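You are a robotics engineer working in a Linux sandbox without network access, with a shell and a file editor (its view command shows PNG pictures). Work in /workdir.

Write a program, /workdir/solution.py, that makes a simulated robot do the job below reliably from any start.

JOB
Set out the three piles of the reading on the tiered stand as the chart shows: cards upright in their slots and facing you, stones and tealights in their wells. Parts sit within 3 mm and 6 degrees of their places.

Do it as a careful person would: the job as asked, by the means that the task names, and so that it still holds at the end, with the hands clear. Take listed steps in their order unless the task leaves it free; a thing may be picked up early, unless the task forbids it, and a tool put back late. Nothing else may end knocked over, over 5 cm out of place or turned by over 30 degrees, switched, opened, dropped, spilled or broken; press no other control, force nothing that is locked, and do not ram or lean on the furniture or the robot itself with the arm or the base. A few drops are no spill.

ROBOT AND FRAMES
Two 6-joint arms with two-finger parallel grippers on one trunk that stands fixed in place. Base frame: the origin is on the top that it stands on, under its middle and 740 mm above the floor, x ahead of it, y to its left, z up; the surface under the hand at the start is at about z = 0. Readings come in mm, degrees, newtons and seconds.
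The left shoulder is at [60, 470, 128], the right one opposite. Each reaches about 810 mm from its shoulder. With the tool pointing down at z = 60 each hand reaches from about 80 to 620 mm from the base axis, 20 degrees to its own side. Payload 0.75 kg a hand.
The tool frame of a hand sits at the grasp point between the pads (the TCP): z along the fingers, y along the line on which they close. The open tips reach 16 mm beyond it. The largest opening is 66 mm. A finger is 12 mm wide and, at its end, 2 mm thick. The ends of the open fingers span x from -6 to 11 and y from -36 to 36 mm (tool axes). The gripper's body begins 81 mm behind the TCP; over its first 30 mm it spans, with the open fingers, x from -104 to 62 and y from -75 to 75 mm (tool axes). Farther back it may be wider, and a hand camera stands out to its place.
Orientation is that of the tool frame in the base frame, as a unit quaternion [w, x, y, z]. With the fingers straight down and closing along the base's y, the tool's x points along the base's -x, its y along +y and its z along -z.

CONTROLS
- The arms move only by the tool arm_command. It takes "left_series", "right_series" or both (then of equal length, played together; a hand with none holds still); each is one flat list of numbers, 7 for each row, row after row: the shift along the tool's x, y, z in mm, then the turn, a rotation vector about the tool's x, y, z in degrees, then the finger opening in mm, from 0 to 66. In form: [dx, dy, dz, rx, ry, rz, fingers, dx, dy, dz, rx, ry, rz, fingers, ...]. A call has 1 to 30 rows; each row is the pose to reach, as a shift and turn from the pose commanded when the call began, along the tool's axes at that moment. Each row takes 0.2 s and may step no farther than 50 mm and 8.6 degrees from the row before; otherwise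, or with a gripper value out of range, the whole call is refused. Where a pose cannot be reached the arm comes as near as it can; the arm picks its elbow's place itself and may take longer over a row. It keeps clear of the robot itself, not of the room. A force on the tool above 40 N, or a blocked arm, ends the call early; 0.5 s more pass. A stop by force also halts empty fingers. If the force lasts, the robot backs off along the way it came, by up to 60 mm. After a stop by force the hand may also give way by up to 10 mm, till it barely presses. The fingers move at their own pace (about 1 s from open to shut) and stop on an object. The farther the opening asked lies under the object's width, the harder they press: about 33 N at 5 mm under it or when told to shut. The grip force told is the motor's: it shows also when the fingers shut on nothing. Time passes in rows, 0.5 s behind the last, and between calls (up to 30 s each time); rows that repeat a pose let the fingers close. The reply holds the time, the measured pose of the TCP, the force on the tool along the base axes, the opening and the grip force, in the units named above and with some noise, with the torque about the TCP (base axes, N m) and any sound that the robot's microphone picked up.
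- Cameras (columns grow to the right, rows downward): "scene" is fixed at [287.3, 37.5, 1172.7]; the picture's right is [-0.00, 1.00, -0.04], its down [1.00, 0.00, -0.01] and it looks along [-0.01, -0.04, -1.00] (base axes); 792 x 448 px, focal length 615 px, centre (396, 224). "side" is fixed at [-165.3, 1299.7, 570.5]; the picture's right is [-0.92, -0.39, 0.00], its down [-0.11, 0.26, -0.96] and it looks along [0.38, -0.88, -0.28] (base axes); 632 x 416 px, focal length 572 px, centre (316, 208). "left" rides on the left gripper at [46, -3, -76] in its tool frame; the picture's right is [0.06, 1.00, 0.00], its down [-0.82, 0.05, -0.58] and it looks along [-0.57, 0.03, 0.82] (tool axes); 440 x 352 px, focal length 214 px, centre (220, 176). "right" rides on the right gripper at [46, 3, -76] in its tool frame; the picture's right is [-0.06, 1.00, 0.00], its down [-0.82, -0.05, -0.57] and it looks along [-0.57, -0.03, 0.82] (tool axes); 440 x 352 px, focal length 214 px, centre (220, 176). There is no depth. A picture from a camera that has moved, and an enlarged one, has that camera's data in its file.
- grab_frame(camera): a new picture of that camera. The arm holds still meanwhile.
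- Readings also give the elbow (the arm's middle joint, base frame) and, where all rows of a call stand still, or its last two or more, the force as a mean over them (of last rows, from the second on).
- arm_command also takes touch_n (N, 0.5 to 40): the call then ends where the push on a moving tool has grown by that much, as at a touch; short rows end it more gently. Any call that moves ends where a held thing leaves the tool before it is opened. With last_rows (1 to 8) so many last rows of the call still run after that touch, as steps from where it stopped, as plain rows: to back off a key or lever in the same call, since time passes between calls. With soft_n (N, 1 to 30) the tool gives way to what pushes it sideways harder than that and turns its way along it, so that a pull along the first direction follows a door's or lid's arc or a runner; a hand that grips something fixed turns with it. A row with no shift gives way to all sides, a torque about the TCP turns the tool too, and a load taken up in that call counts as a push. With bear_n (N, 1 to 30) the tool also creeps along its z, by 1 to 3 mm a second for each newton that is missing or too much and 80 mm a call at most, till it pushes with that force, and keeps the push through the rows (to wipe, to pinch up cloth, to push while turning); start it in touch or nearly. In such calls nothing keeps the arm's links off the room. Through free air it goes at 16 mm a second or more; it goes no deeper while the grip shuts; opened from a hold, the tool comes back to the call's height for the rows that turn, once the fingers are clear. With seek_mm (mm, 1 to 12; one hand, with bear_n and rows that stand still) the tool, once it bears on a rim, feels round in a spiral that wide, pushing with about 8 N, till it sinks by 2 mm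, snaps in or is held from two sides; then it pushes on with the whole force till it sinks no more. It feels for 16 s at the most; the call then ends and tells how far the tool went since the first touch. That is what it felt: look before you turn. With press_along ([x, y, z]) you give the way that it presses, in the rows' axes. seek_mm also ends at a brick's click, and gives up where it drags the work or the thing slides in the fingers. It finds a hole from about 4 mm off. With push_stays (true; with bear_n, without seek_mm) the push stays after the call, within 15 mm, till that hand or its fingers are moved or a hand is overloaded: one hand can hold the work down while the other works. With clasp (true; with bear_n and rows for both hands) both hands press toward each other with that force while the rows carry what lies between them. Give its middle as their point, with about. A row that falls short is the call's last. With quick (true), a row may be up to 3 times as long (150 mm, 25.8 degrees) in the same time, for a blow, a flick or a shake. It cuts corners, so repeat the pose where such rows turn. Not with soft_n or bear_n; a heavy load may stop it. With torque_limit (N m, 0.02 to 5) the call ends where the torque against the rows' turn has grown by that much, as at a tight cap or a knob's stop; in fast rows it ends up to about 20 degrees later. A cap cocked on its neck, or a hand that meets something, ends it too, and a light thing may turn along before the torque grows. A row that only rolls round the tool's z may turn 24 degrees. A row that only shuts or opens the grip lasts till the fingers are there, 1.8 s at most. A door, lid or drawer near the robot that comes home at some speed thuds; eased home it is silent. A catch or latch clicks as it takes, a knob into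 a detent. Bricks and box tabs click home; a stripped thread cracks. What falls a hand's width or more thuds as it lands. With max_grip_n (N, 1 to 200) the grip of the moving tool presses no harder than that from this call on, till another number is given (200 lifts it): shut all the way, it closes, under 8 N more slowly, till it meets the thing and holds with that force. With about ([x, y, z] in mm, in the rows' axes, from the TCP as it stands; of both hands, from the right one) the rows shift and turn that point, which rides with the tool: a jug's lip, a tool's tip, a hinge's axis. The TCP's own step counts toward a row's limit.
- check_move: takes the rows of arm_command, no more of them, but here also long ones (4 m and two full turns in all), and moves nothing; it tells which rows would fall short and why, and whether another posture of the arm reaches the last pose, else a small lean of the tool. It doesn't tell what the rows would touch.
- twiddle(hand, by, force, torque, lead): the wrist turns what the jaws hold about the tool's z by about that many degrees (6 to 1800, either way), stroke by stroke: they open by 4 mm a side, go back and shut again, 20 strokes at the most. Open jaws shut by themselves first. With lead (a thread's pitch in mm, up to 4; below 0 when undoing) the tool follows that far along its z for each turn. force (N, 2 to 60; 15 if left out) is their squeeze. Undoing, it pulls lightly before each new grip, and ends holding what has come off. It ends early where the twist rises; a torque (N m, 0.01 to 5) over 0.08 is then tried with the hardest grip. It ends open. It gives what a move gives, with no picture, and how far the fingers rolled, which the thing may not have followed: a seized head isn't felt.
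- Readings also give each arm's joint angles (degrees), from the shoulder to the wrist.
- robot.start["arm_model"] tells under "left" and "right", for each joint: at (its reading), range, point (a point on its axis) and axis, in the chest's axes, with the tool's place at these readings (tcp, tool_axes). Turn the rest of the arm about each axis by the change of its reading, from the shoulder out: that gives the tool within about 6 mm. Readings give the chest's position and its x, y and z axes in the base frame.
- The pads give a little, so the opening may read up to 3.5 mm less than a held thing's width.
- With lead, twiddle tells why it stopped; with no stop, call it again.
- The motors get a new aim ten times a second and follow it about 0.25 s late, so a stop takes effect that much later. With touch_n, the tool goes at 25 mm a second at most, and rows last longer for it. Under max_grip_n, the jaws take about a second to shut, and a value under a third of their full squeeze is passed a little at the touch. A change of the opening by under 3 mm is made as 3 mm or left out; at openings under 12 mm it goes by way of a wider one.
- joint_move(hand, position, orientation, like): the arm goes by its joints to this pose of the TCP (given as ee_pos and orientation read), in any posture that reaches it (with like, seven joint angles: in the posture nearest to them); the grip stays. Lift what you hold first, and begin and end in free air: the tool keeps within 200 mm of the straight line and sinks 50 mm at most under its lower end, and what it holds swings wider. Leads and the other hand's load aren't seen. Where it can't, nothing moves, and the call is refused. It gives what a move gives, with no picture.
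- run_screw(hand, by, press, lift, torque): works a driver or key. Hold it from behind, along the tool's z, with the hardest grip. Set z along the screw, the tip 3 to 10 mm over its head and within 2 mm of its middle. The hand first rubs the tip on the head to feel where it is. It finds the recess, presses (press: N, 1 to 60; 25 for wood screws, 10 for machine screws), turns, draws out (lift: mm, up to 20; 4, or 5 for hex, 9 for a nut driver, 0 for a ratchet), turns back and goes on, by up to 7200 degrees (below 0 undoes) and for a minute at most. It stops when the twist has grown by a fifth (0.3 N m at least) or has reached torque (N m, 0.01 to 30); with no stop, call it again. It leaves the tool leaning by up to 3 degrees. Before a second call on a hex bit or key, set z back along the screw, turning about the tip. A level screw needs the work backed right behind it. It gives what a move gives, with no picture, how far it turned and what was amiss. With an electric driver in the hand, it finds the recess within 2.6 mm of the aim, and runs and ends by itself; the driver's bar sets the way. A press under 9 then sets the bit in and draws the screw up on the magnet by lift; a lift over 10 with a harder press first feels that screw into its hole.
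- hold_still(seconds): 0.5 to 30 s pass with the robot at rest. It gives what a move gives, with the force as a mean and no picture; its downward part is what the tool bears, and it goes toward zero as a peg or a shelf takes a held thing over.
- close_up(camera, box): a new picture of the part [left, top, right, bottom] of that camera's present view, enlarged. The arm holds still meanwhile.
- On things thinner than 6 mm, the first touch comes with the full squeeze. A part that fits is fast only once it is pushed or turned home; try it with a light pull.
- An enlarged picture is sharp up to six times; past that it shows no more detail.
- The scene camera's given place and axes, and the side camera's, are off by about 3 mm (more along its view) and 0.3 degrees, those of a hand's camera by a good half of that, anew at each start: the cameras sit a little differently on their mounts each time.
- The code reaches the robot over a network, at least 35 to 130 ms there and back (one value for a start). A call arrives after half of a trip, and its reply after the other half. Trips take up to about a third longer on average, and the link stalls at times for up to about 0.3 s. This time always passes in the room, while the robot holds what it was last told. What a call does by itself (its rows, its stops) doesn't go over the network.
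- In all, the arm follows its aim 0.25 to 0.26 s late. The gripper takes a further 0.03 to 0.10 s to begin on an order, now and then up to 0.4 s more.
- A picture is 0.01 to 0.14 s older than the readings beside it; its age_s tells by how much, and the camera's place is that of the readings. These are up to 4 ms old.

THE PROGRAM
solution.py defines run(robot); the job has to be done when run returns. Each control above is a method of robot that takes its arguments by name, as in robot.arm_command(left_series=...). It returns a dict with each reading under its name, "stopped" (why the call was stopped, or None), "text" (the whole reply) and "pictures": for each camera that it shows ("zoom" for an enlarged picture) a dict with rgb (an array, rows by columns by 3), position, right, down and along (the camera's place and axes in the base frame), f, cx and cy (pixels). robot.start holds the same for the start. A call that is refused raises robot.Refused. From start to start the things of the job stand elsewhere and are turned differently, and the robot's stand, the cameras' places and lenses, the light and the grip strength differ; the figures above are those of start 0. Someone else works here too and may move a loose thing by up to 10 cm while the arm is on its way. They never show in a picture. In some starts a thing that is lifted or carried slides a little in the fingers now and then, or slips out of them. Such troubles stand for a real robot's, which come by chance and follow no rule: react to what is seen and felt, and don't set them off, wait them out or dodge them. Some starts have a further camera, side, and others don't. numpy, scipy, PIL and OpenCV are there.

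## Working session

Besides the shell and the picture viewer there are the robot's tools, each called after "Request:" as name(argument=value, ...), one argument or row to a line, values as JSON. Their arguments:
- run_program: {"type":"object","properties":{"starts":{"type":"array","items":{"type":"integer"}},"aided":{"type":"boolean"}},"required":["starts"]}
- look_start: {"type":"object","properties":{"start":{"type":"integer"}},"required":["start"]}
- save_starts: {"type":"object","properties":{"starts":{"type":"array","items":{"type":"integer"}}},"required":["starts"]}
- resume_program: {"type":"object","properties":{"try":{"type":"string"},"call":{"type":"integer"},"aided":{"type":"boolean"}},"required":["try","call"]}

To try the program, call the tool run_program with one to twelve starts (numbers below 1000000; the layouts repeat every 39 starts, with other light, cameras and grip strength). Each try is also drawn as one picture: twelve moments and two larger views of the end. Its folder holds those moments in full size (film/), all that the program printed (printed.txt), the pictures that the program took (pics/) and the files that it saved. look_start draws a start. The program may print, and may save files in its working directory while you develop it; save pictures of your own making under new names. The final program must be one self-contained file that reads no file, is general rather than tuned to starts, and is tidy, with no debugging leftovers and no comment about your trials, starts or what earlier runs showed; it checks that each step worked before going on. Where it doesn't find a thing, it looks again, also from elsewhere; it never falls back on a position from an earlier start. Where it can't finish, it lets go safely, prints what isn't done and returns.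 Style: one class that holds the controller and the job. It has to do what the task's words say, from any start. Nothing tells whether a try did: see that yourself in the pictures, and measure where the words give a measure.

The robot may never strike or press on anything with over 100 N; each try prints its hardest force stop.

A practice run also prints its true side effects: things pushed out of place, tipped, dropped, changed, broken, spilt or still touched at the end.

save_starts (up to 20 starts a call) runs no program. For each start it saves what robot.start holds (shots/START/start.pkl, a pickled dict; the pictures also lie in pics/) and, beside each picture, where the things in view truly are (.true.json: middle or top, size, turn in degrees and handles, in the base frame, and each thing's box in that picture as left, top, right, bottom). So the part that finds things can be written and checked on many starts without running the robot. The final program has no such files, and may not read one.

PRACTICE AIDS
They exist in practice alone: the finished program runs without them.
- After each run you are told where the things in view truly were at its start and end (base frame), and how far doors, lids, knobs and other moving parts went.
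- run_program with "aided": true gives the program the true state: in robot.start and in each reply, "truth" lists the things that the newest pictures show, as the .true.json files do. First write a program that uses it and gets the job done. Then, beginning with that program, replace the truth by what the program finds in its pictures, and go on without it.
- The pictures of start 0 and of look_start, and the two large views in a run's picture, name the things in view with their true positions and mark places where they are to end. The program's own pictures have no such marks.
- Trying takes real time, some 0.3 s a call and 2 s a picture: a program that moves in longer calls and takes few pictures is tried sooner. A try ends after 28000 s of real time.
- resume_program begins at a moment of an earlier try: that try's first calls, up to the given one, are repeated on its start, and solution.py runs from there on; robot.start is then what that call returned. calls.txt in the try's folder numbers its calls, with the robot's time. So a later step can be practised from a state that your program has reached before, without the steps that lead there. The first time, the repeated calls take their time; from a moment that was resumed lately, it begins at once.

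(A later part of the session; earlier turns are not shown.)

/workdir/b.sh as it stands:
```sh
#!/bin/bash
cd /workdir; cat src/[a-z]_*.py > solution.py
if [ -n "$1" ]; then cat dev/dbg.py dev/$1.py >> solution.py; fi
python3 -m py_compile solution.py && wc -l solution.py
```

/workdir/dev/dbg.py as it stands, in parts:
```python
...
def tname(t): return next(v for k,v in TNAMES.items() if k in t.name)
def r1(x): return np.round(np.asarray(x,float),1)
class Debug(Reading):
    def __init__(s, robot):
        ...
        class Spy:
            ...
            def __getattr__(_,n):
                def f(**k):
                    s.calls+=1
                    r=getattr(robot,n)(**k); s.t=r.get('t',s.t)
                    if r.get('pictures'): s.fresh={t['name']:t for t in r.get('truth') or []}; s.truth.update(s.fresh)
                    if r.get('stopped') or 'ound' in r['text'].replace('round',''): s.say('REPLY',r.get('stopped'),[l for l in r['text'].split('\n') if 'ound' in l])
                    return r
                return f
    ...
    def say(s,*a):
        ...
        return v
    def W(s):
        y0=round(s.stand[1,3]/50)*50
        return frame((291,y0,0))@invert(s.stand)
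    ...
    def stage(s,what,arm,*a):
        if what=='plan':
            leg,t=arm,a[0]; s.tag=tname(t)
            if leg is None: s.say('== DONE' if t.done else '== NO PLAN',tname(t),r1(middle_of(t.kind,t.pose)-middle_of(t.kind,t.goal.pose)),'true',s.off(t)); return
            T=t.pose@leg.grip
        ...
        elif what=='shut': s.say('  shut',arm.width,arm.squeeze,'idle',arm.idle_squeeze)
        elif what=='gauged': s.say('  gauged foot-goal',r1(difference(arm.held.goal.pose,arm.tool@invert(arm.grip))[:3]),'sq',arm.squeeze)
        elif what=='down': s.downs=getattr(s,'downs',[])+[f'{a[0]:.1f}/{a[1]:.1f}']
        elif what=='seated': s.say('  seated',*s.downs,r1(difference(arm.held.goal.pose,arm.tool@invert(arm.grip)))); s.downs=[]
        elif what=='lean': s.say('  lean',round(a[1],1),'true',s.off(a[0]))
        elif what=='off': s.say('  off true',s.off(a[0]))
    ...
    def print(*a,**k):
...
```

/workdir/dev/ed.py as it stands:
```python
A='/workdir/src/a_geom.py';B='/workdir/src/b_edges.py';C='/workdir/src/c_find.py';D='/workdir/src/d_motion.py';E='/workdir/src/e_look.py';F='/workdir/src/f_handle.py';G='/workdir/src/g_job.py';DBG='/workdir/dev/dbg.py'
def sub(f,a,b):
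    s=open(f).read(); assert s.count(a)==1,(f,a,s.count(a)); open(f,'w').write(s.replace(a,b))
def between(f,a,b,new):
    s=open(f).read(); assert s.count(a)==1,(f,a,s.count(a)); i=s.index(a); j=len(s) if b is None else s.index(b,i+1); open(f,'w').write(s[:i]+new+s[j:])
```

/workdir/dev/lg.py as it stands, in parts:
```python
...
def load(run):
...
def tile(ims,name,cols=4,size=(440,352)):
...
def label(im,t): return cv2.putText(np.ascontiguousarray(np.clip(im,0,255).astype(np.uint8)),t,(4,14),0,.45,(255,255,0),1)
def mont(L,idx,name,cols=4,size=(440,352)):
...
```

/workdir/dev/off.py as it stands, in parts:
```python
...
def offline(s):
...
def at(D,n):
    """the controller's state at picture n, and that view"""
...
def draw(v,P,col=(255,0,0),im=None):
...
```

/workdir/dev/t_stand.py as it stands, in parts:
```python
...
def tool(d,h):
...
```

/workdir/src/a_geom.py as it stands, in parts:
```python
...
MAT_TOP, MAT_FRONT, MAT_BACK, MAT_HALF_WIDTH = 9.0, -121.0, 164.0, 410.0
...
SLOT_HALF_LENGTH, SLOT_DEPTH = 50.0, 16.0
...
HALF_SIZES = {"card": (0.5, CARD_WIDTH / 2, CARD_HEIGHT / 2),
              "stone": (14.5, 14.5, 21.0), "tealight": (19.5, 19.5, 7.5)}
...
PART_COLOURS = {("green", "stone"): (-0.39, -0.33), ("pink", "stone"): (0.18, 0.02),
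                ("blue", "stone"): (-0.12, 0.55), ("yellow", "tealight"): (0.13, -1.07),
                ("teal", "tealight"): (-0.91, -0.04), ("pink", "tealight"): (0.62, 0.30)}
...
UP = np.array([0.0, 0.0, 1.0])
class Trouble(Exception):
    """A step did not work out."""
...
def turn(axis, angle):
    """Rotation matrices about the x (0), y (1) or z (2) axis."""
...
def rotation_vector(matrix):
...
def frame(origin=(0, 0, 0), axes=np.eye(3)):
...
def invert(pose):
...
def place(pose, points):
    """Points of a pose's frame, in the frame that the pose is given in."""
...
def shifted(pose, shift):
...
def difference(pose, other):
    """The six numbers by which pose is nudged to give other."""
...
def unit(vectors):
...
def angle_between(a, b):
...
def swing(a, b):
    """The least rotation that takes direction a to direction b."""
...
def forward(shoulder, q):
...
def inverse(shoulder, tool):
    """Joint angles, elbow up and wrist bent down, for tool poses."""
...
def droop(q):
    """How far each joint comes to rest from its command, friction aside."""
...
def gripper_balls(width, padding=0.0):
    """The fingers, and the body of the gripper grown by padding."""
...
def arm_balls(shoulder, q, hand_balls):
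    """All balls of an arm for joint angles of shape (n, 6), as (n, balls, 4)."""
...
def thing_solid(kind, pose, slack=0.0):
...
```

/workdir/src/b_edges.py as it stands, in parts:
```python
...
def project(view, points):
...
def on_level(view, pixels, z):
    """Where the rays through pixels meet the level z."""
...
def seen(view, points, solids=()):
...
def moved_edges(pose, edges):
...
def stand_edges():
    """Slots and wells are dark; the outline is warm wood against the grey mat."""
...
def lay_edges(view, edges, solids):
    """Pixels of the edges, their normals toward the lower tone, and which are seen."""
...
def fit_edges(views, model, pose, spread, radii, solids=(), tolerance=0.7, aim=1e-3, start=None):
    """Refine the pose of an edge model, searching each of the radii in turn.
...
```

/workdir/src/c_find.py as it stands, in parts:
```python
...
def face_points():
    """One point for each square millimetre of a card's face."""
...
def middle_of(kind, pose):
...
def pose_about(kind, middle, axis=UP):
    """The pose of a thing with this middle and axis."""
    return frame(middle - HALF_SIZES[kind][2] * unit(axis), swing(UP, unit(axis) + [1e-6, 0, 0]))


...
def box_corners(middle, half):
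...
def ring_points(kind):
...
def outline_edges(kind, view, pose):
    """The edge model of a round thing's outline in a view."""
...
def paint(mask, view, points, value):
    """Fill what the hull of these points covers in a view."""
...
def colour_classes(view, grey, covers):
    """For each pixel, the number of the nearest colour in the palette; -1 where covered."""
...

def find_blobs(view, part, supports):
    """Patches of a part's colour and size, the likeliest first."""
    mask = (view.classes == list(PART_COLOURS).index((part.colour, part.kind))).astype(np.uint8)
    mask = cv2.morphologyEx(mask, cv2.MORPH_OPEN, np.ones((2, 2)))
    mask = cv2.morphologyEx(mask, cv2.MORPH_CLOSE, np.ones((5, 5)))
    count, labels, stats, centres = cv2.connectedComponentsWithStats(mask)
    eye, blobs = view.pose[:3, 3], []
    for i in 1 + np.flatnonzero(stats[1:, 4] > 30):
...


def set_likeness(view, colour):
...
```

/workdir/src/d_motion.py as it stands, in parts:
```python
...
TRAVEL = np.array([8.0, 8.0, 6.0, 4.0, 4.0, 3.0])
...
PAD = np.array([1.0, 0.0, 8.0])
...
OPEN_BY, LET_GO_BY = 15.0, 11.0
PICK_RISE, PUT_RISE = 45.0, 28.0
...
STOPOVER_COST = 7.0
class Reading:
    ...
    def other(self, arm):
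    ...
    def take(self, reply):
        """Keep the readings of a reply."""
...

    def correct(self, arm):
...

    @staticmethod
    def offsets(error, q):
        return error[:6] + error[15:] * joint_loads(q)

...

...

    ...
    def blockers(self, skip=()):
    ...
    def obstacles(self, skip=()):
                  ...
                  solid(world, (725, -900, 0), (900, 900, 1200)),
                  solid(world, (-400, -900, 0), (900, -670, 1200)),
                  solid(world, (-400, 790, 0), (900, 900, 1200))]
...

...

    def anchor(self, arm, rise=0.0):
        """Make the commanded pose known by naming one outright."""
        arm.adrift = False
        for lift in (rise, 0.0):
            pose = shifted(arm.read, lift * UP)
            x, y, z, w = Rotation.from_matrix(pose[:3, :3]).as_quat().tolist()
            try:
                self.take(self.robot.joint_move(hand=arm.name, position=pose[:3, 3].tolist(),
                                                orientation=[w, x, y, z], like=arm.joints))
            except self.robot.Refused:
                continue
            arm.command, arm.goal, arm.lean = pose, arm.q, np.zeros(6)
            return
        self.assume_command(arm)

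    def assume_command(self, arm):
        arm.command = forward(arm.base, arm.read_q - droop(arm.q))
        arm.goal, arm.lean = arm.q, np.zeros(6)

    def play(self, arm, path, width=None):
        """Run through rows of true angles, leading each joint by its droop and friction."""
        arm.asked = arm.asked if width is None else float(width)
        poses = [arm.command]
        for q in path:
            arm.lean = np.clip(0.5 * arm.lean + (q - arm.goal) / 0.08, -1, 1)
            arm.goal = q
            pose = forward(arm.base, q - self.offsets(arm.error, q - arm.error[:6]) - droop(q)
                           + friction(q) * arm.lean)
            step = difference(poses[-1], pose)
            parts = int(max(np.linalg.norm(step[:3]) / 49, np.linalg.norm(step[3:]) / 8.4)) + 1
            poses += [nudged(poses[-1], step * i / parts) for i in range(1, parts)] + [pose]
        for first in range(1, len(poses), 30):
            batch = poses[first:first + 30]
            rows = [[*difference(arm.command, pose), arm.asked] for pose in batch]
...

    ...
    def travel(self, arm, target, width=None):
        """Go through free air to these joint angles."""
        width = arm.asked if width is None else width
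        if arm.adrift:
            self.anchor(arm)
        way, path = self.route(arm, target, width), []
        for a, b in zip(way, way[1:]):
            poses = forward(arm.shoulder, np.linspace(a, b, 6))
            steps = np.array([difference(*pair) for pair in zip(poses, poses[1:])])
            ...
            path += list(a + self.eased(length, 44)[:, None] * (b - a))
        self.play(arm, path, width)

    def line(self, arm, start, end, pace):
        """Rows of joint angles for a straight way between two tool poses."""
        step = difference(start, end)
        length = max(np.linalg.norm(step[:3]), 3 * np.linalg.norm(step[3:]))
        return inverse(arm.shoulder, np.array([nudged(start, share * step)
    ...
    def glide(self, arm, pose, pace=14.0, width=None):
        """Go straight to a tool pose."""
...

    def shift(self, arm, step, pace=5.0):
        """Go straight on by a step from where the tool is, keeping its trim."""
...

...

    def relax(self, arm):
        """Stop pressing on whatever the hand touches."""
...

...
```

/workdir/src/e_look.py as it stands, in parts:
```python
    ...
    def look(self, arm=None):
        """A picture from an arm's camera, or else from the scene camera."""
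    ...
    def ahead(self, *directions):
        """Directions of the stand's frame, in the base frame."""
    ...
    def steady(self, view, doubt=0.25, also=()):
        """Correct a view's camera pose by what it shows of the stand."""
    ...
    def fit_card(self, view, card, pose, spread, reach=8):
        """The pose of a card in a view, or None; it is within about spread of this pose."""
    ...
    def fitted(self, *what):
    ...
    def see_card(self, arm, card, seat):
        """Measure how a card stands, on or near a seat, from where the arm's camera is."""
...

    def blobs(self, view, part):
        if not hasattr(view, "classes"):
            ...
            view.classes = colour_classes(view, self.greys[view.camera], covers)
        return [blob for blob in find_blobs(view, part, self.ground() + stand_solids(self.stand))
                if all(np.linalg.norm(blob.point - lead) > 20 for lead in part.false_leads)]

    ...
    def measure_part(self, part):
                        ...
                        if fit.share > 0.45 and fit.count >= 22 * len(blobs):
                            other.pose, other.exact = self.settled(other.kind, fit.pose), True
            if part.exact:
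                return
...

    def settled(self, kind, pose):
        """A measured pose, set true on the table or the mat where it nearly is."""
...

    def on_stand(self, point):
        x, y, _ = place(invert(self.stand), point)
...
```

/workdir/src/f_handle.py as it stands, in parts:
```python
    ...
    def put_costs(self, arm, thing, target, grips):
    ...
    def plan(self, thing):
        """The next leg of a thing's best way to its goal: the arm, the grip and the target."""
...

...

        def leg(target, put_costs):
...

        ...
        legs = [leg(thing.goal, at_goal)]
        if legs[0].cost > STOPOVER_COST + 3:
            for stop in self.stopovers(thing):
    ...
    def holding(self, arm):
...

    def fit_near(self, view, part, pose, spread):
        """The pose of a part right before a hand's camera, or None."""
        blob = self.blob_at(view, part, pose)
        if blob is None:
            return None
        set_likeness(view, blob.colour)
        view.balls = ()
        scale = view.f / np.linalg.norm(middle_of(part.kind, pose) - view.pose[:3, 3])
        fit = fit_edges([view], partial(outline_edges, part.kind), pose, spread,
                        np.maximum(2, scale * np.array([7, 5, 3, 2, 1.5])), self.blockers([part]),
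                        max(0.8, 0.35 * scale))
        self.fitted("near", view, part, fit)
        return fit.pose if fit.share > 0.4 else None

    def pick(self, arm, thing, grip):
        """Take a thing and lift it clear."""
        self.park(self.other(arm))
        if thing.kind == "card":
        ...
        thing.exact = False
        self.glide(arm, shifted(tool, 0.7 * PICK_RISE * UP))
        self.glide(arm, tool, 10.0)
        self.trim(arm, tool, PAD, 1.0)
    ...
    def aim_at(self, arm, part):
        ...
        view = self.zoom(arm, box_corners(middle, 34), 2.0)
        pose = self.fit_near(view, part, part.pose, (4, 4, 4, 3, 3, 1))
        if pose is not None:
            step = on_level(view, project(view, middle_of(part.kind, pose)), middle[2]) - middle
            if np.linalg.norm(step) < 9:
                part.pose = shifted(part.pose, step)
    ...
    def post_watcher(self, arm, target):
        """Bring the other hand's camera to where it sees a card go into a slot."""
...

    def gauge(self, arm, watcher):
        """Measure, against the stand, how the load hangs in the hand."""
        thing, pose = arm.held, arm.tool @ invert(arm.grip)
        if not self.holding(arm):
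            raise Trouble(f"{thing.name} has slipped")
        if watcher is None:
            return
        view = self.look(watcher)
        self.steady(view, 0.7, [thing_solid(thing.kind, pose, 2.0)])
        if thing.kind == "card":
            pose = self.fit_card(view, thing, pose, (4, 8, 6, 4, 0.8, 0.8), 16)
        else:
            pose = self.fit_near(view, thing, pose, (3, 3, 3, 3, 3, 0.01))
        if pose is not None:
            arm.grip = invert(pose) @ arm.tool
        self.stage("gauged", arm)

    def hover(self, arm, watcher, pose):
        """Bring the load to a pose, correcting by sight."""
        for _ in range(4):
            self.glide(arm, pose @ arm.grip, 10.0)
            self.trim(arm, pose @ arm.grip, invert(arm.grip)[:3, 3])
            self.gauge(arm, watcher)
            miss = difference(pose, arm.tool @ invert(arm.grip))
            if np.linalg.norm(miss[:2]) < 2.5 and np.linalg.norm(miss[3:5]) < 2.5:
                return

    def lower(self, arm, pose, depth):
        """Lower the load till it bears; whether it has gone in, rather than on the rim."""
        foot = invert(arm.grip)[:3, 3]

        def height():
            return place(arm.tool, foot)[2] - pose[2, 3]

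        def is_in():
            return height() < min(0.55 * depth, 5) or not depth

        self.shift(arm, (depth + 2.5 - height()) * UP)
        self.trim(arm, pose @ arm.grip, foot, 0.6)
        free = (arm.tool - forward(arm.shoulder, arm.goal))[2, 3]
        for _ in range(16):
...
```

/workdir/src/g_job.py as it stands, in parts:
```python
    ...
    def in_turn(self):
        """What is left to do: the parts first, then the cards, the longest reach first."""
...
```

```bash
cd /workdir/dev && cat > t14.py <<'EOF'
from off import *
D=load('018')
for n in (106,107,112,123):
    j,v=at(D,n);print(n,[a.q for a in j.arms])
j,v=at(D,107);a=j.arms[0];w=j.arms[1]
f=[t for t in j.things if 'low card of pile 3' in t.name][0]
b=j.arms[1].q;print('stop pose?',b,arm_balls(w.shoulder,b[None],gripper_balls(66))[0][-10:-3])
j.travel=lambda arm,q,width:print('target',q,arm_balls(arm.shoulder,q[None],gripper_balls(66))[0][[-10,-4]])
a.q=inverse(a.shoulder,shifted(f.goal.pose@a.grip,44*UP));w.q=np.array([8.,-28,105,0,100,8])
j.post_watcher(a,f.goal)
Q=np.array([l['arms'][1]['read_q']+l['arms'][1]['error'][:6] for l in D['log']]);C=arm_balls(w.shoulder,Q,gripper_balls(66))[:,-4];i=np.argsort(C[:,1])[:6];print(C[i],Q[i])
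mont(D['log'],[127,128,130,132,143,144],'m.png',3)
EOF
python3 t14.py; ls ../runs/018_start4/film
```

```text
106 [array([-86.58, -34.69, 123.63,  30.86,  96.78, -28.96]), array([  8.16, -28.14, 105.28,  -0.21,  99.78,   8.07])]
107 [array([-45.16,  -5.28, 106.72, -23.67,  59.3 ,  54.32]), array([ 75.11,  -6.25, 113.49, -29.09,  23.95,  89.03])]
112 [array([-43.23,  -5.87, 106.29, -25.65,  60.47,  56.65]), array([ 75.25,  -6.29, 113.69, -29.81,  23.73,  89.63])]
123 [array([-78.33,  -4.92, 107.86,  30.33,  33.48, -62.81]), array([ 34.57,  -9.91, 120.94,  54.23,  50.44, -84.98])]
stop pose? [ 75.11  -6.25 113.49 -29.09  23.95  89.03] [[  51.26 -441.25  431.35   36.  ]
 [  63.53 -395.1   416.54   36.  ]
 [  75.8  -348.95  401.73   36.  ]
 [  88.07 -302.8   386.91   36.  ]
 [ 100.34 -256.64  372.1    36.  ]
 [ 112.62 -210.49  357.29   36.  ]
 [  35.93 -498.89  424.82   36.  ]]
target [ 39.73 -50.76 144.53  27.56  38.61  17.91] [[-105.17 -591.54  362.86   36.  ]
 [-134.36 -615.8   316.39   36.  ]]
[[ -29.72 -598.46  386.06   36.  ]
 [  -3.27 -581.32  399.98   36.  ]
 [-133.01 -567.52  346.85   36.  ]
 [-132.95 -567.32  346.99   36.  ]
 [-132.74 -566.93  347.34   36.  ]
 [-132.94 -566.83  347.22   36.  ]] [[ 60.55 -30.14 120.48 -30.42  82.06   8.04]
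 [ 67.34 -24.32  95.21 -21.14 110.52  63.15]
 [ 29.47 -42.76 136.8   36.46  44.18   4.34]
 [ 29.43 -42.73 136.75  36.47  44.22   4.31]
 [ 29.36 -42.63 136.55  36.29  44.25   4.38]
 [ 29.31 -42.66 136.47  36.48  44.27   4.14]]
00_0s.png
01_38s.png
02_100s.png
03_138s.png
04_198s.png
05_313s.png
06_437s.png
07_668s.png
08_785s.png
09_916s.png
10_1128s.png
11_1255s.png
```

View /workdir/view/m.png

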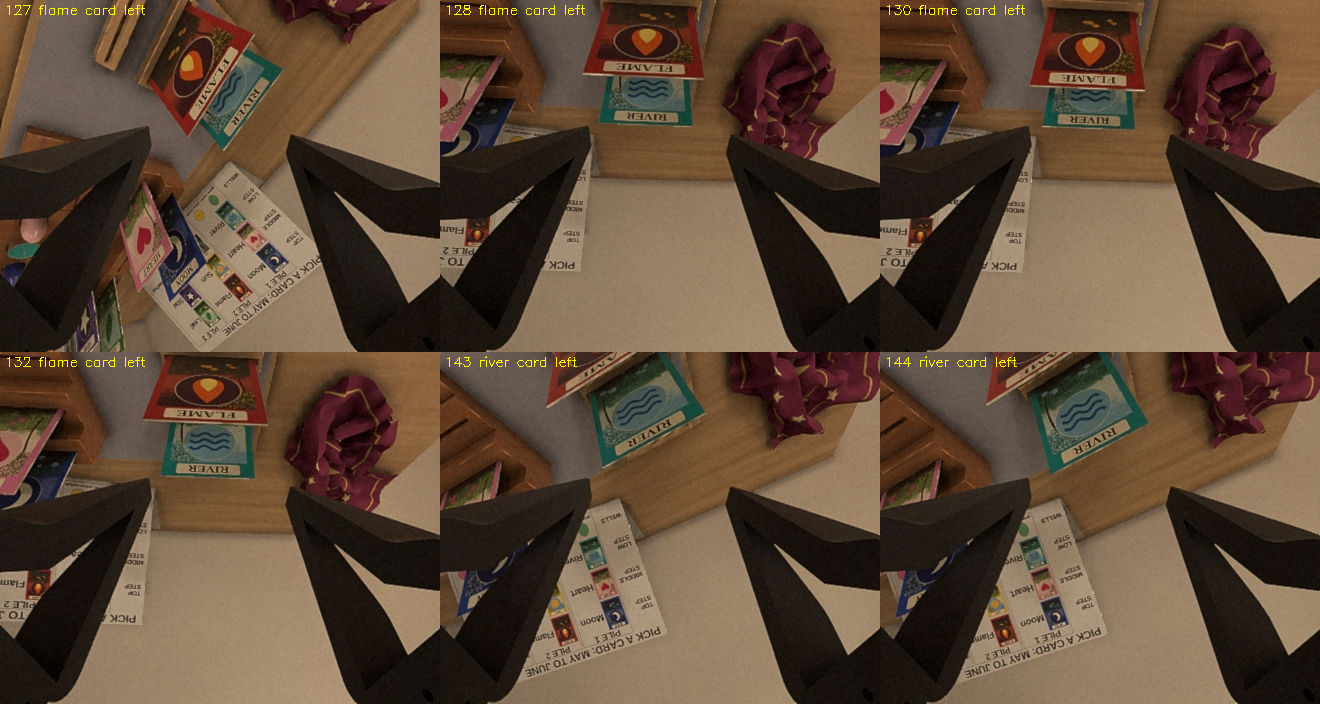

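```bash
cd /workdir/dev && cat > t15.py <<'EOF'
from off import *
D=load(sys.argv[1]);ims=[]
for n in eval(sys.argv[2]):
    j,v=at(D,n);a=[x for x in j.arms if x.name==v.camera][0]
    t=a.held or [t for t in j.things if tname(t)==v.tag][0]
    p=a.tool@invert(a.grip) if a.held else t.pose
    E=moved_edges(p,outline_edges(t.kind,v,p));sh=seen(v,E[:,:3])
    im=draw(v,E[sh,:3],(0,255,0));im=draw(v,E[~sh,:3],(255,0,0),im)
    c=project(v,middle_of(t.kind,p)).astype(int);r=int(45*v.f/np.linalg.norm(middle_of(t.kind,p)-v.pose[:3,3]))
    im=np.pad(im,((200,200),(200,200),(0,0)))[c[1]+200-r:c[1]+200+r,c[0]+200-r:c[0]+200+r]
    ims.append(label(cv2.resize(im,(330,330),interpolation=cv2.INTER_CUBIC),str(n)))
tile(ims,'m.png',4,(330,330))
EOF
python3 t15.py 018 "[30,31,39,40,42,35,36,52,53,54,67,68]"
```

```text
Traceback (most recent call last):
  File "/workdir/dev/t15.py", line 11, in <module>
    ims.append(label(cv2.resize(im,(330,330),interpolation=cv2.INTER_CUBIC),str(n)))
                     ~~~~~~~~~~^^^^^^^^^^^^^^^^^^^^^^^^^^^^^^^^^^^^^^^^^^^^
cv2.error: OpenCV(4.12.0) /io/opencv/modules/imgproc/src/resize.cpp:4208: error: (-215:Assertion failed) !ssize.empty() in function 'resize'
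```

View /workdir/view/m.png

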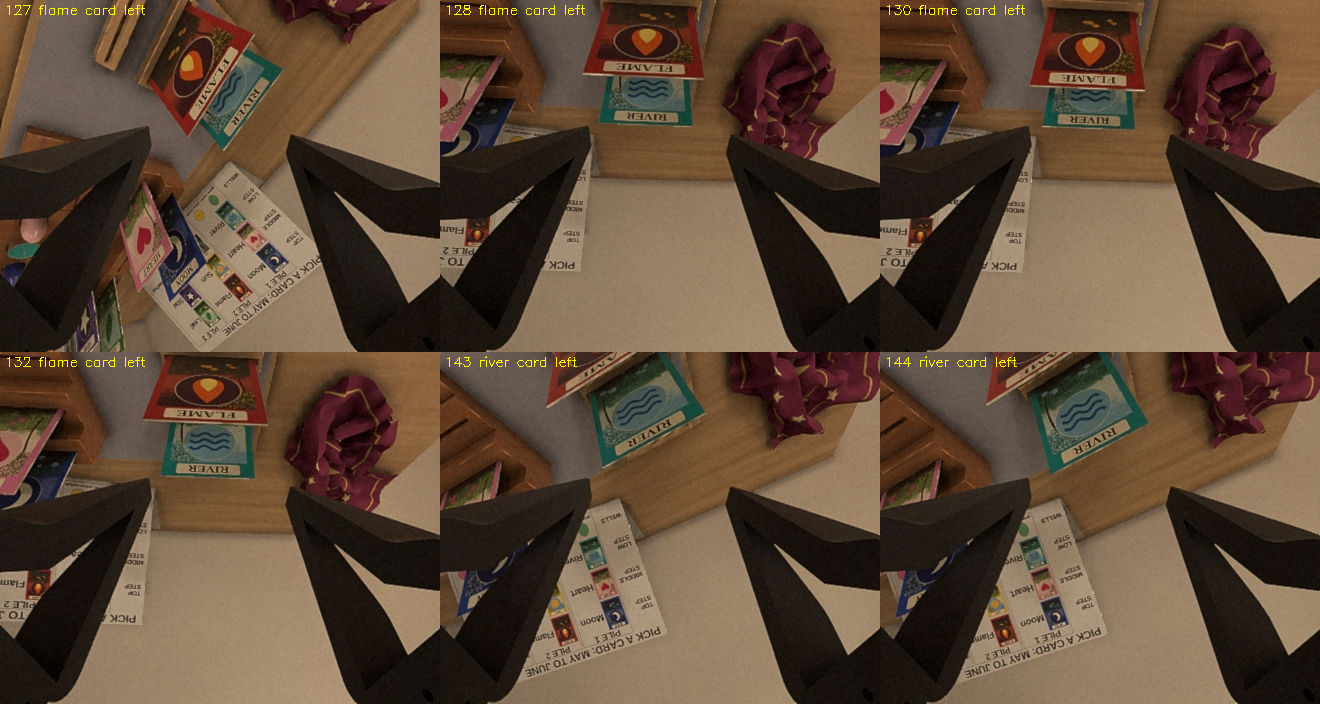

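```bash
cd /workdir/dev && python3 t15.py 018 "[30,31,39,40,42,49,52,53,54,60,67,68]"
```

```text
(no output)
```

View /workdir/view/m.png

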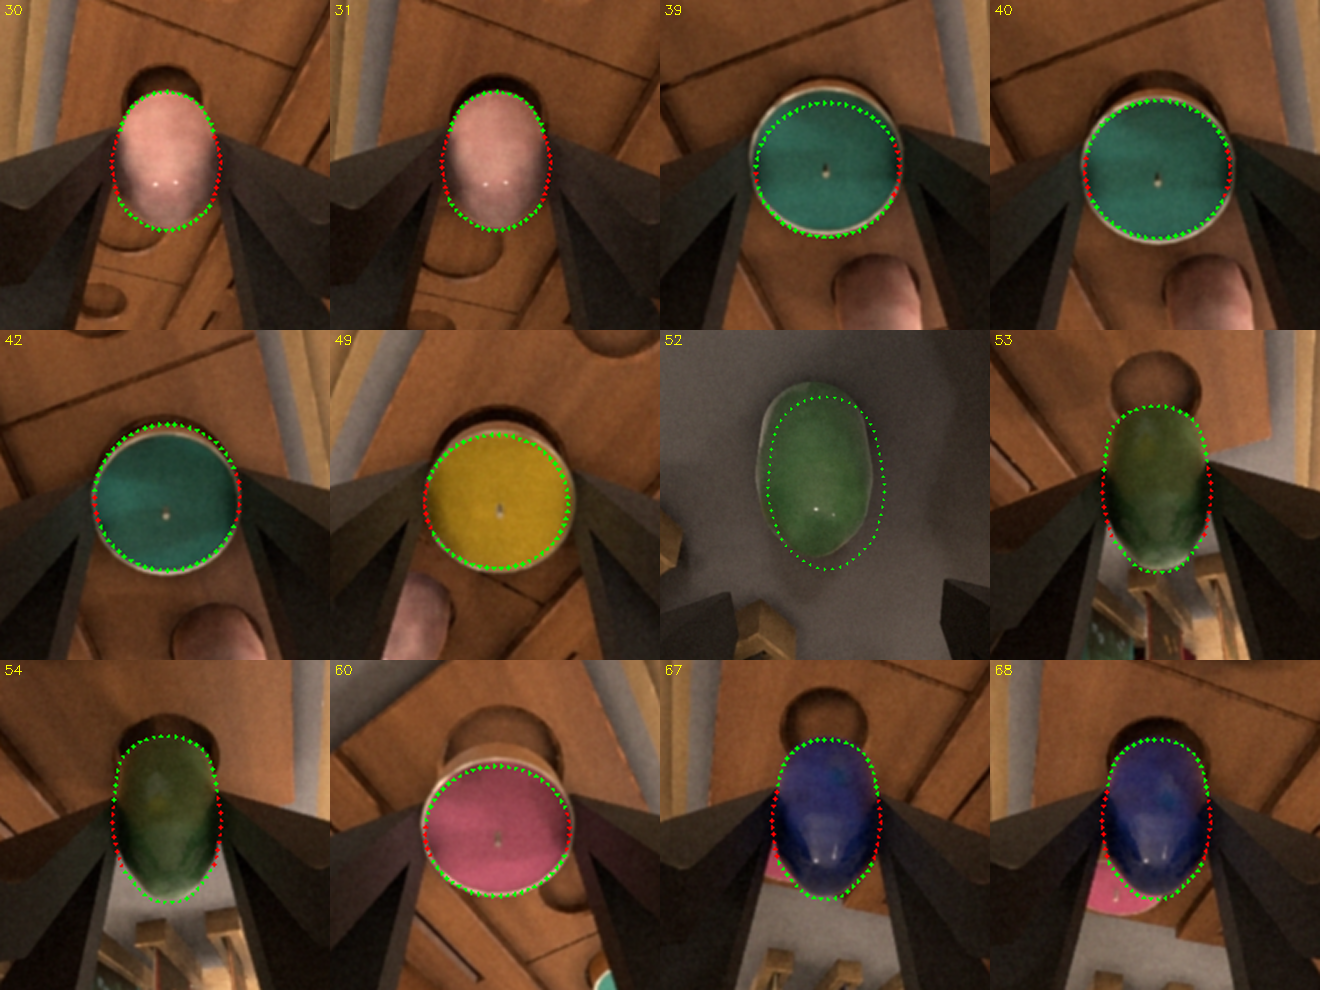

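```bash
cd /workdir/dev && python3 - <<'EOF'
from ed import *
sub(D,"(900, -670, 1200)","(900, -635, 1200)")
between(D,"    def anchor(","    def play(",'''    def anchor(self, arm, rise=0.0):
        """Make the commanded pose known by naming one outright."""
        arm.adrift = False
        self.assume_command(arm)
        for lift in (rise, 0.0):
            pose = shifted(arm.command, lift * UP)
            x, y, z, w = Rotation.from_matrix(pose[:3, :3]).as_quat().tolist()
            try:
                self.take(self.robot.joint_move(hand=arm.name, position=pose[:3, 3].tolist(),
                                                orientation=[w, x, y, z], like=arm.joints))
            except self.robot.Refused:
                continue
            arm.command, arm.goal = pose, arm.q
            return

    def assume_command(self, arm):
        arm.command = forward(arm.base, arm.read_q - droop(arm.q))
        arm.goal, arm.lean = arm.q, np.zeros(6)

    def send(self, arm, poses):
        """Command some poses in one call."""
        rows = [[*difference(arm.command, pose), arm.asked] for pose in poses]
        reply = self.take(self.robot.arm_command(
            **{arm.name + "_series": np.round(rows, 4).ravel().tolist()}))
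        arm.command = poses[-1]
        if reply["stopped"]:
            for each in self.arms:
                self.assume_command(each)
                each.adrift = True
            raise Trouble(f"the {arm.name} arm was {reply['stopped']}")

''')
sub(D,'''        arm.asked = arm.asked if width is None else float(width)
        poses = [arm.command]
''','''        if arm.adrift:
            self.anchor(arm)
        arm.asked = arm.asked if width is None else float(width)
        poses = [arm.command]
''')
between(D,"            batch = poses[first:first + 30]","    @staticmethod\n    def eased",'''            self.send(arm, poses[first:first + 30])

''')
sub(D,'''        if arm.adrift:
            self.anchor(arm)
        way, path =''','''        way, path =''')
sub(D,'''        self.play(arm, path, width)

    def line(''','''        self.play(arm, path, width)
        if np.linalg.norm((arm.q - target) * TRAVEL) > 12:
            self.anchor(arm)
            self.play(arm, np.linspace(arm.q, target, 4)[1:])

    def line(''')
between(D,"    def shift(","    def relax(",'''    def shift(self, arm, step, wrist=0.0):
        """Go straight on by a step from where the tool is, keeping its trim."""
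        path = self.line(arm, arm.tool, shifted(arm.tool, step), 5.0)
        self.play(arm, path + arm.goal - arm.q + wrist)

    @staticmethod
    def wrist_step(arm, pose, point, within):
        """A step of the joints that brings a point of the tool's frame plumb over where it is
        in that tool pose, or None if it is there.  The big joints stick and jump, so this is
        left to the wrist."""
        def misses(q):
            tool = forward(arm.shoulder, q)
            return np.r_[(place(tool, point) - place(pose, point))[:2] / within,
                         rotation_vector(tool[:3, :3] @ pose[:3, :3].T)[2] / 1.2]

        miss = misses(arm.q)
        if np.linalg.norm(miss) < 1:
            return None
        slopes = np.transpose([misses(arm.q + d) - miss for d in 0.01 * np.eye(6)[3:]]) / 0.01
        step = np.linalg.solve(slopes.T @ slopes + 0.05 * np.eye(3), -slopes.T @ miss)
        return np.r_[0, 0, 0, np.clip(0.7 * step, -2, 2)]

    def trim(self, arm, pose, point, within=0.8):
        """Bring a point of the tool's frame plumb over where it is in that tool pose."""
        arm.goal = np.r_[arm.q[:3], arm.goal[3:]]
        for attempt in range(5):
            step = self.wrist_step(arm, pose, point, within * (1 + 0.15 * attempt))
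            if step is None:
                break
            self.play(arm, [arm.goal + step])

    def set_fingers(self, arm, width):
        if arm.adrift:
            self.anchor(arm)
        arm.asked = float(width)
        self.send(arm, [arm.command] * 2)

''')
# frames of round things: y level
sub(C,'''    """The pose of a thing with this middle and axis."""
    return frame(middle - HALF_SIZES[kind][2] * unit(axis), swing(UP, unit(axis) + [1e-6, 0, 0]))
''','''    """The pose, with a level y axis, of a thing with this middle and axis."""
    axes = turn(2, np.degrees(np.arctan2(axis[1], axis[0]))) @ turn(1, angle_between(axis, UP))
    return frame(middle - HALF_SIZES[kind][2] * axes[:, 2], axes)
''')
sub(E,'''                            other.pose, other.exact = self.settled(other.kind, fit.pose), True
''','''                            other.pose, other.exact = self.settled(other, fit.pose, blobs), True
''')
between(E,"    def settled(","    def on_stand(",'''    def settled(self, part, pose, blobs):
        """A measured pose, set true on the table or the mat where it nearly is."""
        middle, axis = middle_of(part.kind, pose), pose[:3, 2]
        if self.on_stand(middle):
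            return pose
        if angle_between(axis, UP) < 8:
            axis, height = UP, HALF_SIZES[part.kind][2]
        elif part.kind == "stone" and abs(axis[2]) < 0.1:
            axis, height = axis * [1, 1, 0], HALF_SIZES[part.kind][0]
        else:
            return pose
        x, y, z = place(invert(self.stand), middle)
        inside = min(x - MAT_FRONT, MAT_BACK - x, MAT_HALF_WIDTH - abs(y))
        level = MAT_TOP * (inside + z - height > MAT_TOP / 2)
        if z - height > level + 6:
            return pose
        resting = pose_about(part.kind, np.r_[middle[:2], level + height], axis)
        upward = np.abs(resting[2, :3])
        return fit_edges([blob.view for blob in blobs], partial(outline_edges, part.kind), resting,
                         np.r_[6 * (1 - upward), 4 * upward] + 0.02, (10, 6, 4, 4),
                         self.blockers([part]), 2.0, aim=0.25).pose

''')
between(E,"    def blobs(self","        return [blob for blob",'''    def classify(self, view):
        if not hasattr(view, "classes"):
            covers = [place(card.pose, box_corners((0, 0, 80), (3, 52, 66)))
                      for card in self.things if card.kind == "card" and card.pose is not None]
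            covers.append(place(self.chart, box_corners((0, 0, 162), (1, 214, 144))))
            view.classes = colour_classes(view, self.greys[view.camera], covers)

    def blobs(self, view, part):
        self.classify(view)
''')
sub(C,'''def find_blobs(view, part, supports):''','''def coloured_like(view, part):
    return view.classes == list(PART_COLOURS).index((part.colour, part.kind))


def find_blobs(view, part, supports):''')
sub(C,'''    mask = (view.classes == list(PART_COLOURS).index((part.colour, part.kind))).astype(np.uint8)
    mask = cv2.morphologyEx(mask, cv2.MORPH_OPEN, np.ones((2, 2)))
''','''    mask = cv2.morphologyEx(np.uint8(coloured_like(view, part)), cv2.MORPH_OPEN, np.ones((2, 2)))
''')
between(F,"    def fit_near(","    def pick(",'''    def fit_near(self, view, part, pose, spread):
        """The fit of a part that is right before a hand's camera, or None."""
        self.classify(view)
        inside = paint(np.zeros(view.classes.shape, np.uint8), view,
                       place(pose, ring_points(part.kind)), 1) > 0
        own = inside & coloured_like(view, part)
        if own.sum() <= 0.2 * inside.sum():
            return None
        set_likeness(view, np.median(view.colours[own], axis=0))
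        scale = view.f / np.linalg.norm(middle_of(part.kind, pose) - view.pose[:3, 3])
        radii = np.maximum(2, scale * np.geomspace(2 * spread[0], 1.5, 5))
        fit = fit_edges([Record(**{**vars(view), "balls": ()})], partial(outline_edges, part.kind),
                        pose, spread, radii, self.blockers([part]), max(0.8, 0.45 * scale))
        self.fitted("near", view, part, fit)
        return fit if fit.share > 0.35 else None

''')
sub(F,'''        pose = self.fit_near(view, part, part.pose, (4, 4, 4, 3, 3, 1))
        if pose is not None:
            step = on_level(view, project(view, middle_of(part.kind, pose)), middle[2]) - middle
''','''        fit = self.fit_near(view, part, part.pose, (4, 4, 4, 1, 1, 1))
        if fit is not None:
            step = on_level(view, project(view, middle_of(part.kind, fit.pose)), middle[2]) - middle
''')
between(F,"    def gauge(",None,'''    def gauge(self, arm, watcher):
        """Measure how the load hangs in the hand, and where it is against the stand."""
        thing, pose = arm.held, arm.tool @ invert(arm.grip)
        if not self.holding(arm):
            raise Trouble(f"{thing.name} has slipped")
        if watcher is None:
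            return
        view, load = self.look(watcher), [thing_solid(thing.kind, pose, 2.0)]
        if thing.kind == "card":
            self.steady(view, 0.6, load)
            pose = self.fit_card(view, thing, pose, (4, 8, 6, 4, 0.8, 0.8), 16)
            if pose is not None:
                arm.grip = arm.aim = invert(pose) @ arm.tool
        else:
            firm, loose = [self.fit_near(view, thing, pose, spread) for spread in (
                (1.2, 1.2, 1.2, 0.7, 0.7, 0.01), (5, 5, 5, 10, 10, 0.01))]
            fit = loose if loose and (not firm or loose.count > firm.count + 10) else firm
            pose = pose if fit is None else fit.pose
            before = invert(view.pose) @ pose
            self.steady(view, 0.3, load)
            arm.grip, arm.aim = invert(pose) @ arm.tool, invert(view.pose @ before) @ arm.tool
        self.stage("gauged", arm)

    def hover(self, arm, watcher, pose):
        """Bring the load to a pose, correcting by sight."""
        for _ in range(4):
            self.glide(arm, pose @ arm.aim, 10.0)
            self.gauge(arm, watcher)
            miss = difference(pose, arm.tool @ invert(arm.aim))
            if np.linalg.norm(miss[:2]) < 3.5 and np.linalg.norm(miss[3:5]) < 2:
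                return

    def lower(self, arm, pose, depth):
        """Lower the load till it bears; whether it has gone in, rather than on the rim.

        A card that stands free in its slot falls to a wide lean, so it is eased against
        one wall on the way down, where it then rests nearly upright.
        """
        tool, foot = pose @ arm.aim, invert(arm.aim)[:3, 3]

        def height():
            return place(arm.tool, foot)[2] - pose[2, 3]

        def lag():
            return (arm.tool - forward(arm.shoulder, arm.goal))[2, 3]

        self.shift(arm, (depth + 3.5 - height()) * UP)
        self.trim(arm, tool, foot, 0.6)
        wall = -np.sign(difference(tool @ invert(arm.aim), arm.tool @ invert(arm.aim))[4])
        free, wrist = lag(), None
        for _ in range(16):
            before = height()
            self.shift(arm, -3.5 * UP, 0.0 if wrist is None else wrist)
            inside = height() < min(0.55 * depth, 5) or not depth
            self.stage("down", arm, height(), lag() - free)
            stalled = before - height() < 1.3 and lag() - free > (3.5 if inside else 7)
            if stalled or lag() - free > 10 or height() < -10:
                break
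            if depth == SLOT_DEPTH and height() < depth - 4:
                wrist = self.wrist_step(arm, shifted(tool, 1.8 * wall * pose[:3, 0]), PAD, 0.7)
        return inside

    def put(self, arm, target):
        """Set the load down in a place, let go and draw back."""
        thing, arm.aim = arm.held, arm.grip
        costs, tools = self.put_costs(arm, thing, target, arm.grip[None])
        if not np.isfinite(costs.min()):
            raise Trouble(f"there is no way to set {thing.name} down as it is held")
        pose = tools[costs.argmin(), 0] @ invert(arm.grip)
        self.travel(arm, inverse(arm.shoulder,
                                 shifted(pose @ arm.grip, (target.depth + PUT_RISE) * UP)))
        watcher = self.post_watcher(arm, target) if thing.kind == "card" else arm
        self.gauge(arm, watcher)
        for x, y in ((0, 0), (0, 0), (2, 0), (-2, 0), (0, 2), (0, -2), (3.5, 0), (-3.5, 0)):
            trial = shifted(pose, self.ahead((x, y, 0))[0])
            self.hover(arm, watcher, shifted(trial, (target.depth + 10) * UP))
            inside = self.lower(arm, trial, target.depth)
            self.relax(arm)
            if inside:
                break
            self.shift(arm, 8 * UP)
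        else:
            self.shift(arm, PUT_RISE * UP)
            raise Trouble(f"{thing.name} does not go in")
        self.stage("seated", arm)
        self.set_fingers(arm, 2 * HALF_SIZES[thing.kind][0] + LET_GO_BY)
        arm.held, thing.pose = None, pose
        self.glide(arm, shifted(arm.tool, PICK_RISE * UP))
        if thing.kind == "card" and watcher is not None:
            self.see_card(watcher, thing, pose)
        self.stage("off", arm, thing)
''')
sub(F,'''        self.glide(arm, shifted(tool, 0.7 * PICK_RISE * UP))
''','')
sub(DBG,"r1(difference(arm.held.goal.pose,arm.tool@invert(arm.grip))[:3]),'sq'","r1(difference(arm.held.goal.pose,arm.tool@invert(arm.aim))[:5]),'sq'")
sub(DBG,"r1(difference(arm.held.goal.pose,arm.tool@invert(arm.grip)))); s.downs=[]","r1(difference(arm.held.goal.pose,arm.tool@invert(arm.aim))[:5]),'pad',r1(place(invert(arm.held.goal.pose)@arm.tool@invert(arm.aim),(0,0,128))[0])); s.downs=[]")
sub(DBG,"[l for l in r['text'].split('\\n') if 'ound' in l])","[l for l in r['text'].split('\\n') if 'ound' in l],r.get('left_joint angles'),r.get('right_joint angles'))")
EOF
cat > t16.py <<'EOF'
from off import *
for s in (4,25,22):
    j=offline(s);print('start',s)
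    for t in j.things[9:]: t.pose=t.goal.pose
    def tr(arm,q,width=None): arm.q=np.array(q);arm.tool=forward(arm.shoulder,q)
    j.travel=tr
    for t in j.things[9:]: t.done=True
    for t in j.in_turn():
      for k in range(3):
        t0=time.time();leg=j.plan(t);dt=time.time()-t0
        if leg is None: print(t.name,'no plan');break
        a=leg.arm;w=j.other(a);tr(w,np.array([-8.0*w.side,-28,105,0,100,-8.0*w.side]))
        a.held=t;a.grip=leg.grip;a.width=0
        tr(a,inverse(a.shoulder,shifted(leg.target.pose@leg.grip,44*UP)))
        ok=j.post_watcher(a,leg.target);o=''
        if ok:
            c=place(leg.target.pose,(0,0,90));cam=w.tool@w.mount;d=c-cam[:3,3]
            v=j.view(j.robot.start['pictures'][w.name],w);v.pose=cam;v.balls=np.vstack([arm_balls(x.shoulder,x.q[None],gripper_balls(x.width))[0] for x in j.arms])
            P=place(shifted(leg.target.pose,24*UP),face_points()[::7,::7].reshape(-1,3)-[1,0,0])
            o=f'az {np.degrees(np.arctan2(d[1],d[0])):.0f} el {angle_between(d,-UP):.0f} d {np.linalg.norm(d):.0f} face {seen(v,P,j.blockers([t])).mean():.2f} stand {lay_edges(v,moved_edges(j.stand,stand_edges()),j.blockers())[2].sum()}'
        print(t.name,a.name,round(leg.cost,1),'goal' if leg.target is t.goal else leg.target.pose[:3,3],(leg.target.pose@leg.grip)[:3,2],o,round(dt,1))
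        a.held=None;a.width=66;t.pose=leg.target.pose;tr(a,np.array([-8.0*a.side,-28,105,0,100,-8.0*a.side]))
        if leg.target is t.goal: break
EOF
python3 t16.py
```

```text
start 4
moon card right 3.2 goal [ 0.    0.77 -0.64] az -52 el 60 d 280 face 0.98 stand 146 0.0
leaf card left 3.2 goal [ 0.   -0.77 -0.64] az 52 el 60 d 280 face 0.98 stand 123 0.0
heart card right 2.2 goal [ 0.    0.64 -0.77] az -52 el 60 d 280 face 0.99 stand 198 0.0
star card left 2.2 goal [ 0.   -0.64 -0.77] az 52 el 60 d 280 face 0.99 stand 176 0.0
feather card left 1.5 goal [ 0.   -0.5  -0.87] az 52 el 60 d 280 face 0.99 stand 282 0.0
flame card left 1.0 goal [ 0.   -0.5  -0.87] az 44 el 58 d 280 face 0.96 stand 70 0.0
sun card right 0.4 goal [ 0.    0.34 -0.94] az -52 el 60 d 280 face 0.99 stand 104 0.0
key card right 0.1 goal [ 0.    0.17 -0.98] az -52 el 60 d 280 face 0.99 stand 144 0.0
river card left 0.0 goal [ 0. -0. -1.] az 52 el 60 d 280 face 0.99 stand 79 0.0
start 25
leaf card left 7.4 [288. -50.  17.] [ 0.   -0.34 -0.94] az 52 el 60 d 280 face 0.99 stand 341 0.1
leaf card right 0.0 goal [ 0.  0. -1.] az -52 el 60 d 280 face 0.99 stand 108 0.0
star card left 3.4 goal [ 0.   -0.77 -0.64] az 52 el 60 d 280 face 0.98 stand 220 0.0
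feather card left 2.5 goal [ 0.   -0.64 -0.77] az 52 el 60 d 280 face 0.99 stand 282 0.0
moon card right 2.0 goal [ 0.    0.64 -0.77] az -52 el 60 d 280 face 0.99 stand 122 0.0
flame card left 1.9 goal [ 0.   -0.5  -0.87] az 44 el 58 d 280 face 0.96 stand 174 0.0
heart card right 1.2 goal [ 0.    0.5  -0.87] az -52 el 60 d 280 face 0.99 stand 151 0.0
sun card right 0.1 goal [ 0.    0.17 -0.98] az -52 el 60 d 280 face 0.99 stand 105 0.0
key card right 0.0 goal [ 0.  0. -1.] az -52 el 60 d 280 face 0.99 stand 140 0.0
river card left 0.0 goal [ 0. -0. -1.] az 52 el 60 d 280 face 0.99 stand 79 0.0
start 22
leaf card left 7.3 [288.  18.  17.] [ 0.   -0.17 -0.98] az 52 el 60 d 280 face 0.99 stand 219 0.1
leaf card right 0.2 goal [ 0.    0.17 -0.98] az -52 el 60 d 280 face 0.99 stand 107 0.0
star card left 7.3 [288.  18.  17.] [ 0.   -0.17 -0.98] az 52 el 60 d 280 face 0.99 stand 218 0.1
star card right 0.2 goal [ 0.    0.17 -0.98] az -52 el 60 d 280 face 0.99 stand 157 0.0
feather card left 3.9 goal [ 0.   -0.77 -0.64] az 52 el 60 d 280 face 0.99 stand 318 0.0
flame card left 2.8 goal [ 0.   -0.77 -0.64] az 44 el 58 d 280 face 0.96 stand 197 0.0
moon card right 1.2 goal [ 0.    0.5  -0.87] az -52 el 60 d 280 face 0.99 stand 97 0.0
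heart card right 0.5 goal [ 0.    0.34 -0.94] az -52 el 60 d 280 face 0.99 stand 151 0.0
river card left 0.1 goal [ 0.   -0.17 -0.98] az 52 el 60 d 280 face 0.99 stand 136 0.0
sun card right 0.0 goal [ 0.  0. -1.] az -44 el 58 d 280 face 0.94 stand 98 0.0
key card right 0.0 goal [ 0.  0. -1.] az -52 el 60 d 280 face 0.99 stand 116 0.0
```

```bash
cd /workdir/dev && python3 - <<'EOF'
from ed import *
sub(F,"if legs[0].cost > STOPOVER_COST + 3:","if legs[0].cost > STOPOVER_COST:")
sub(DBG,"    def W(s):","    def anchor(s,arm,*a):\n        s.say('ANCHOR',arm.name,r1(arm.q-arm.goal) if arm.goal is not None else ''); super().anchor(arm,*a)\n    def W(s):")
EOF
cd .. && ./b.sh full
```

```text
1972 solution.py
```

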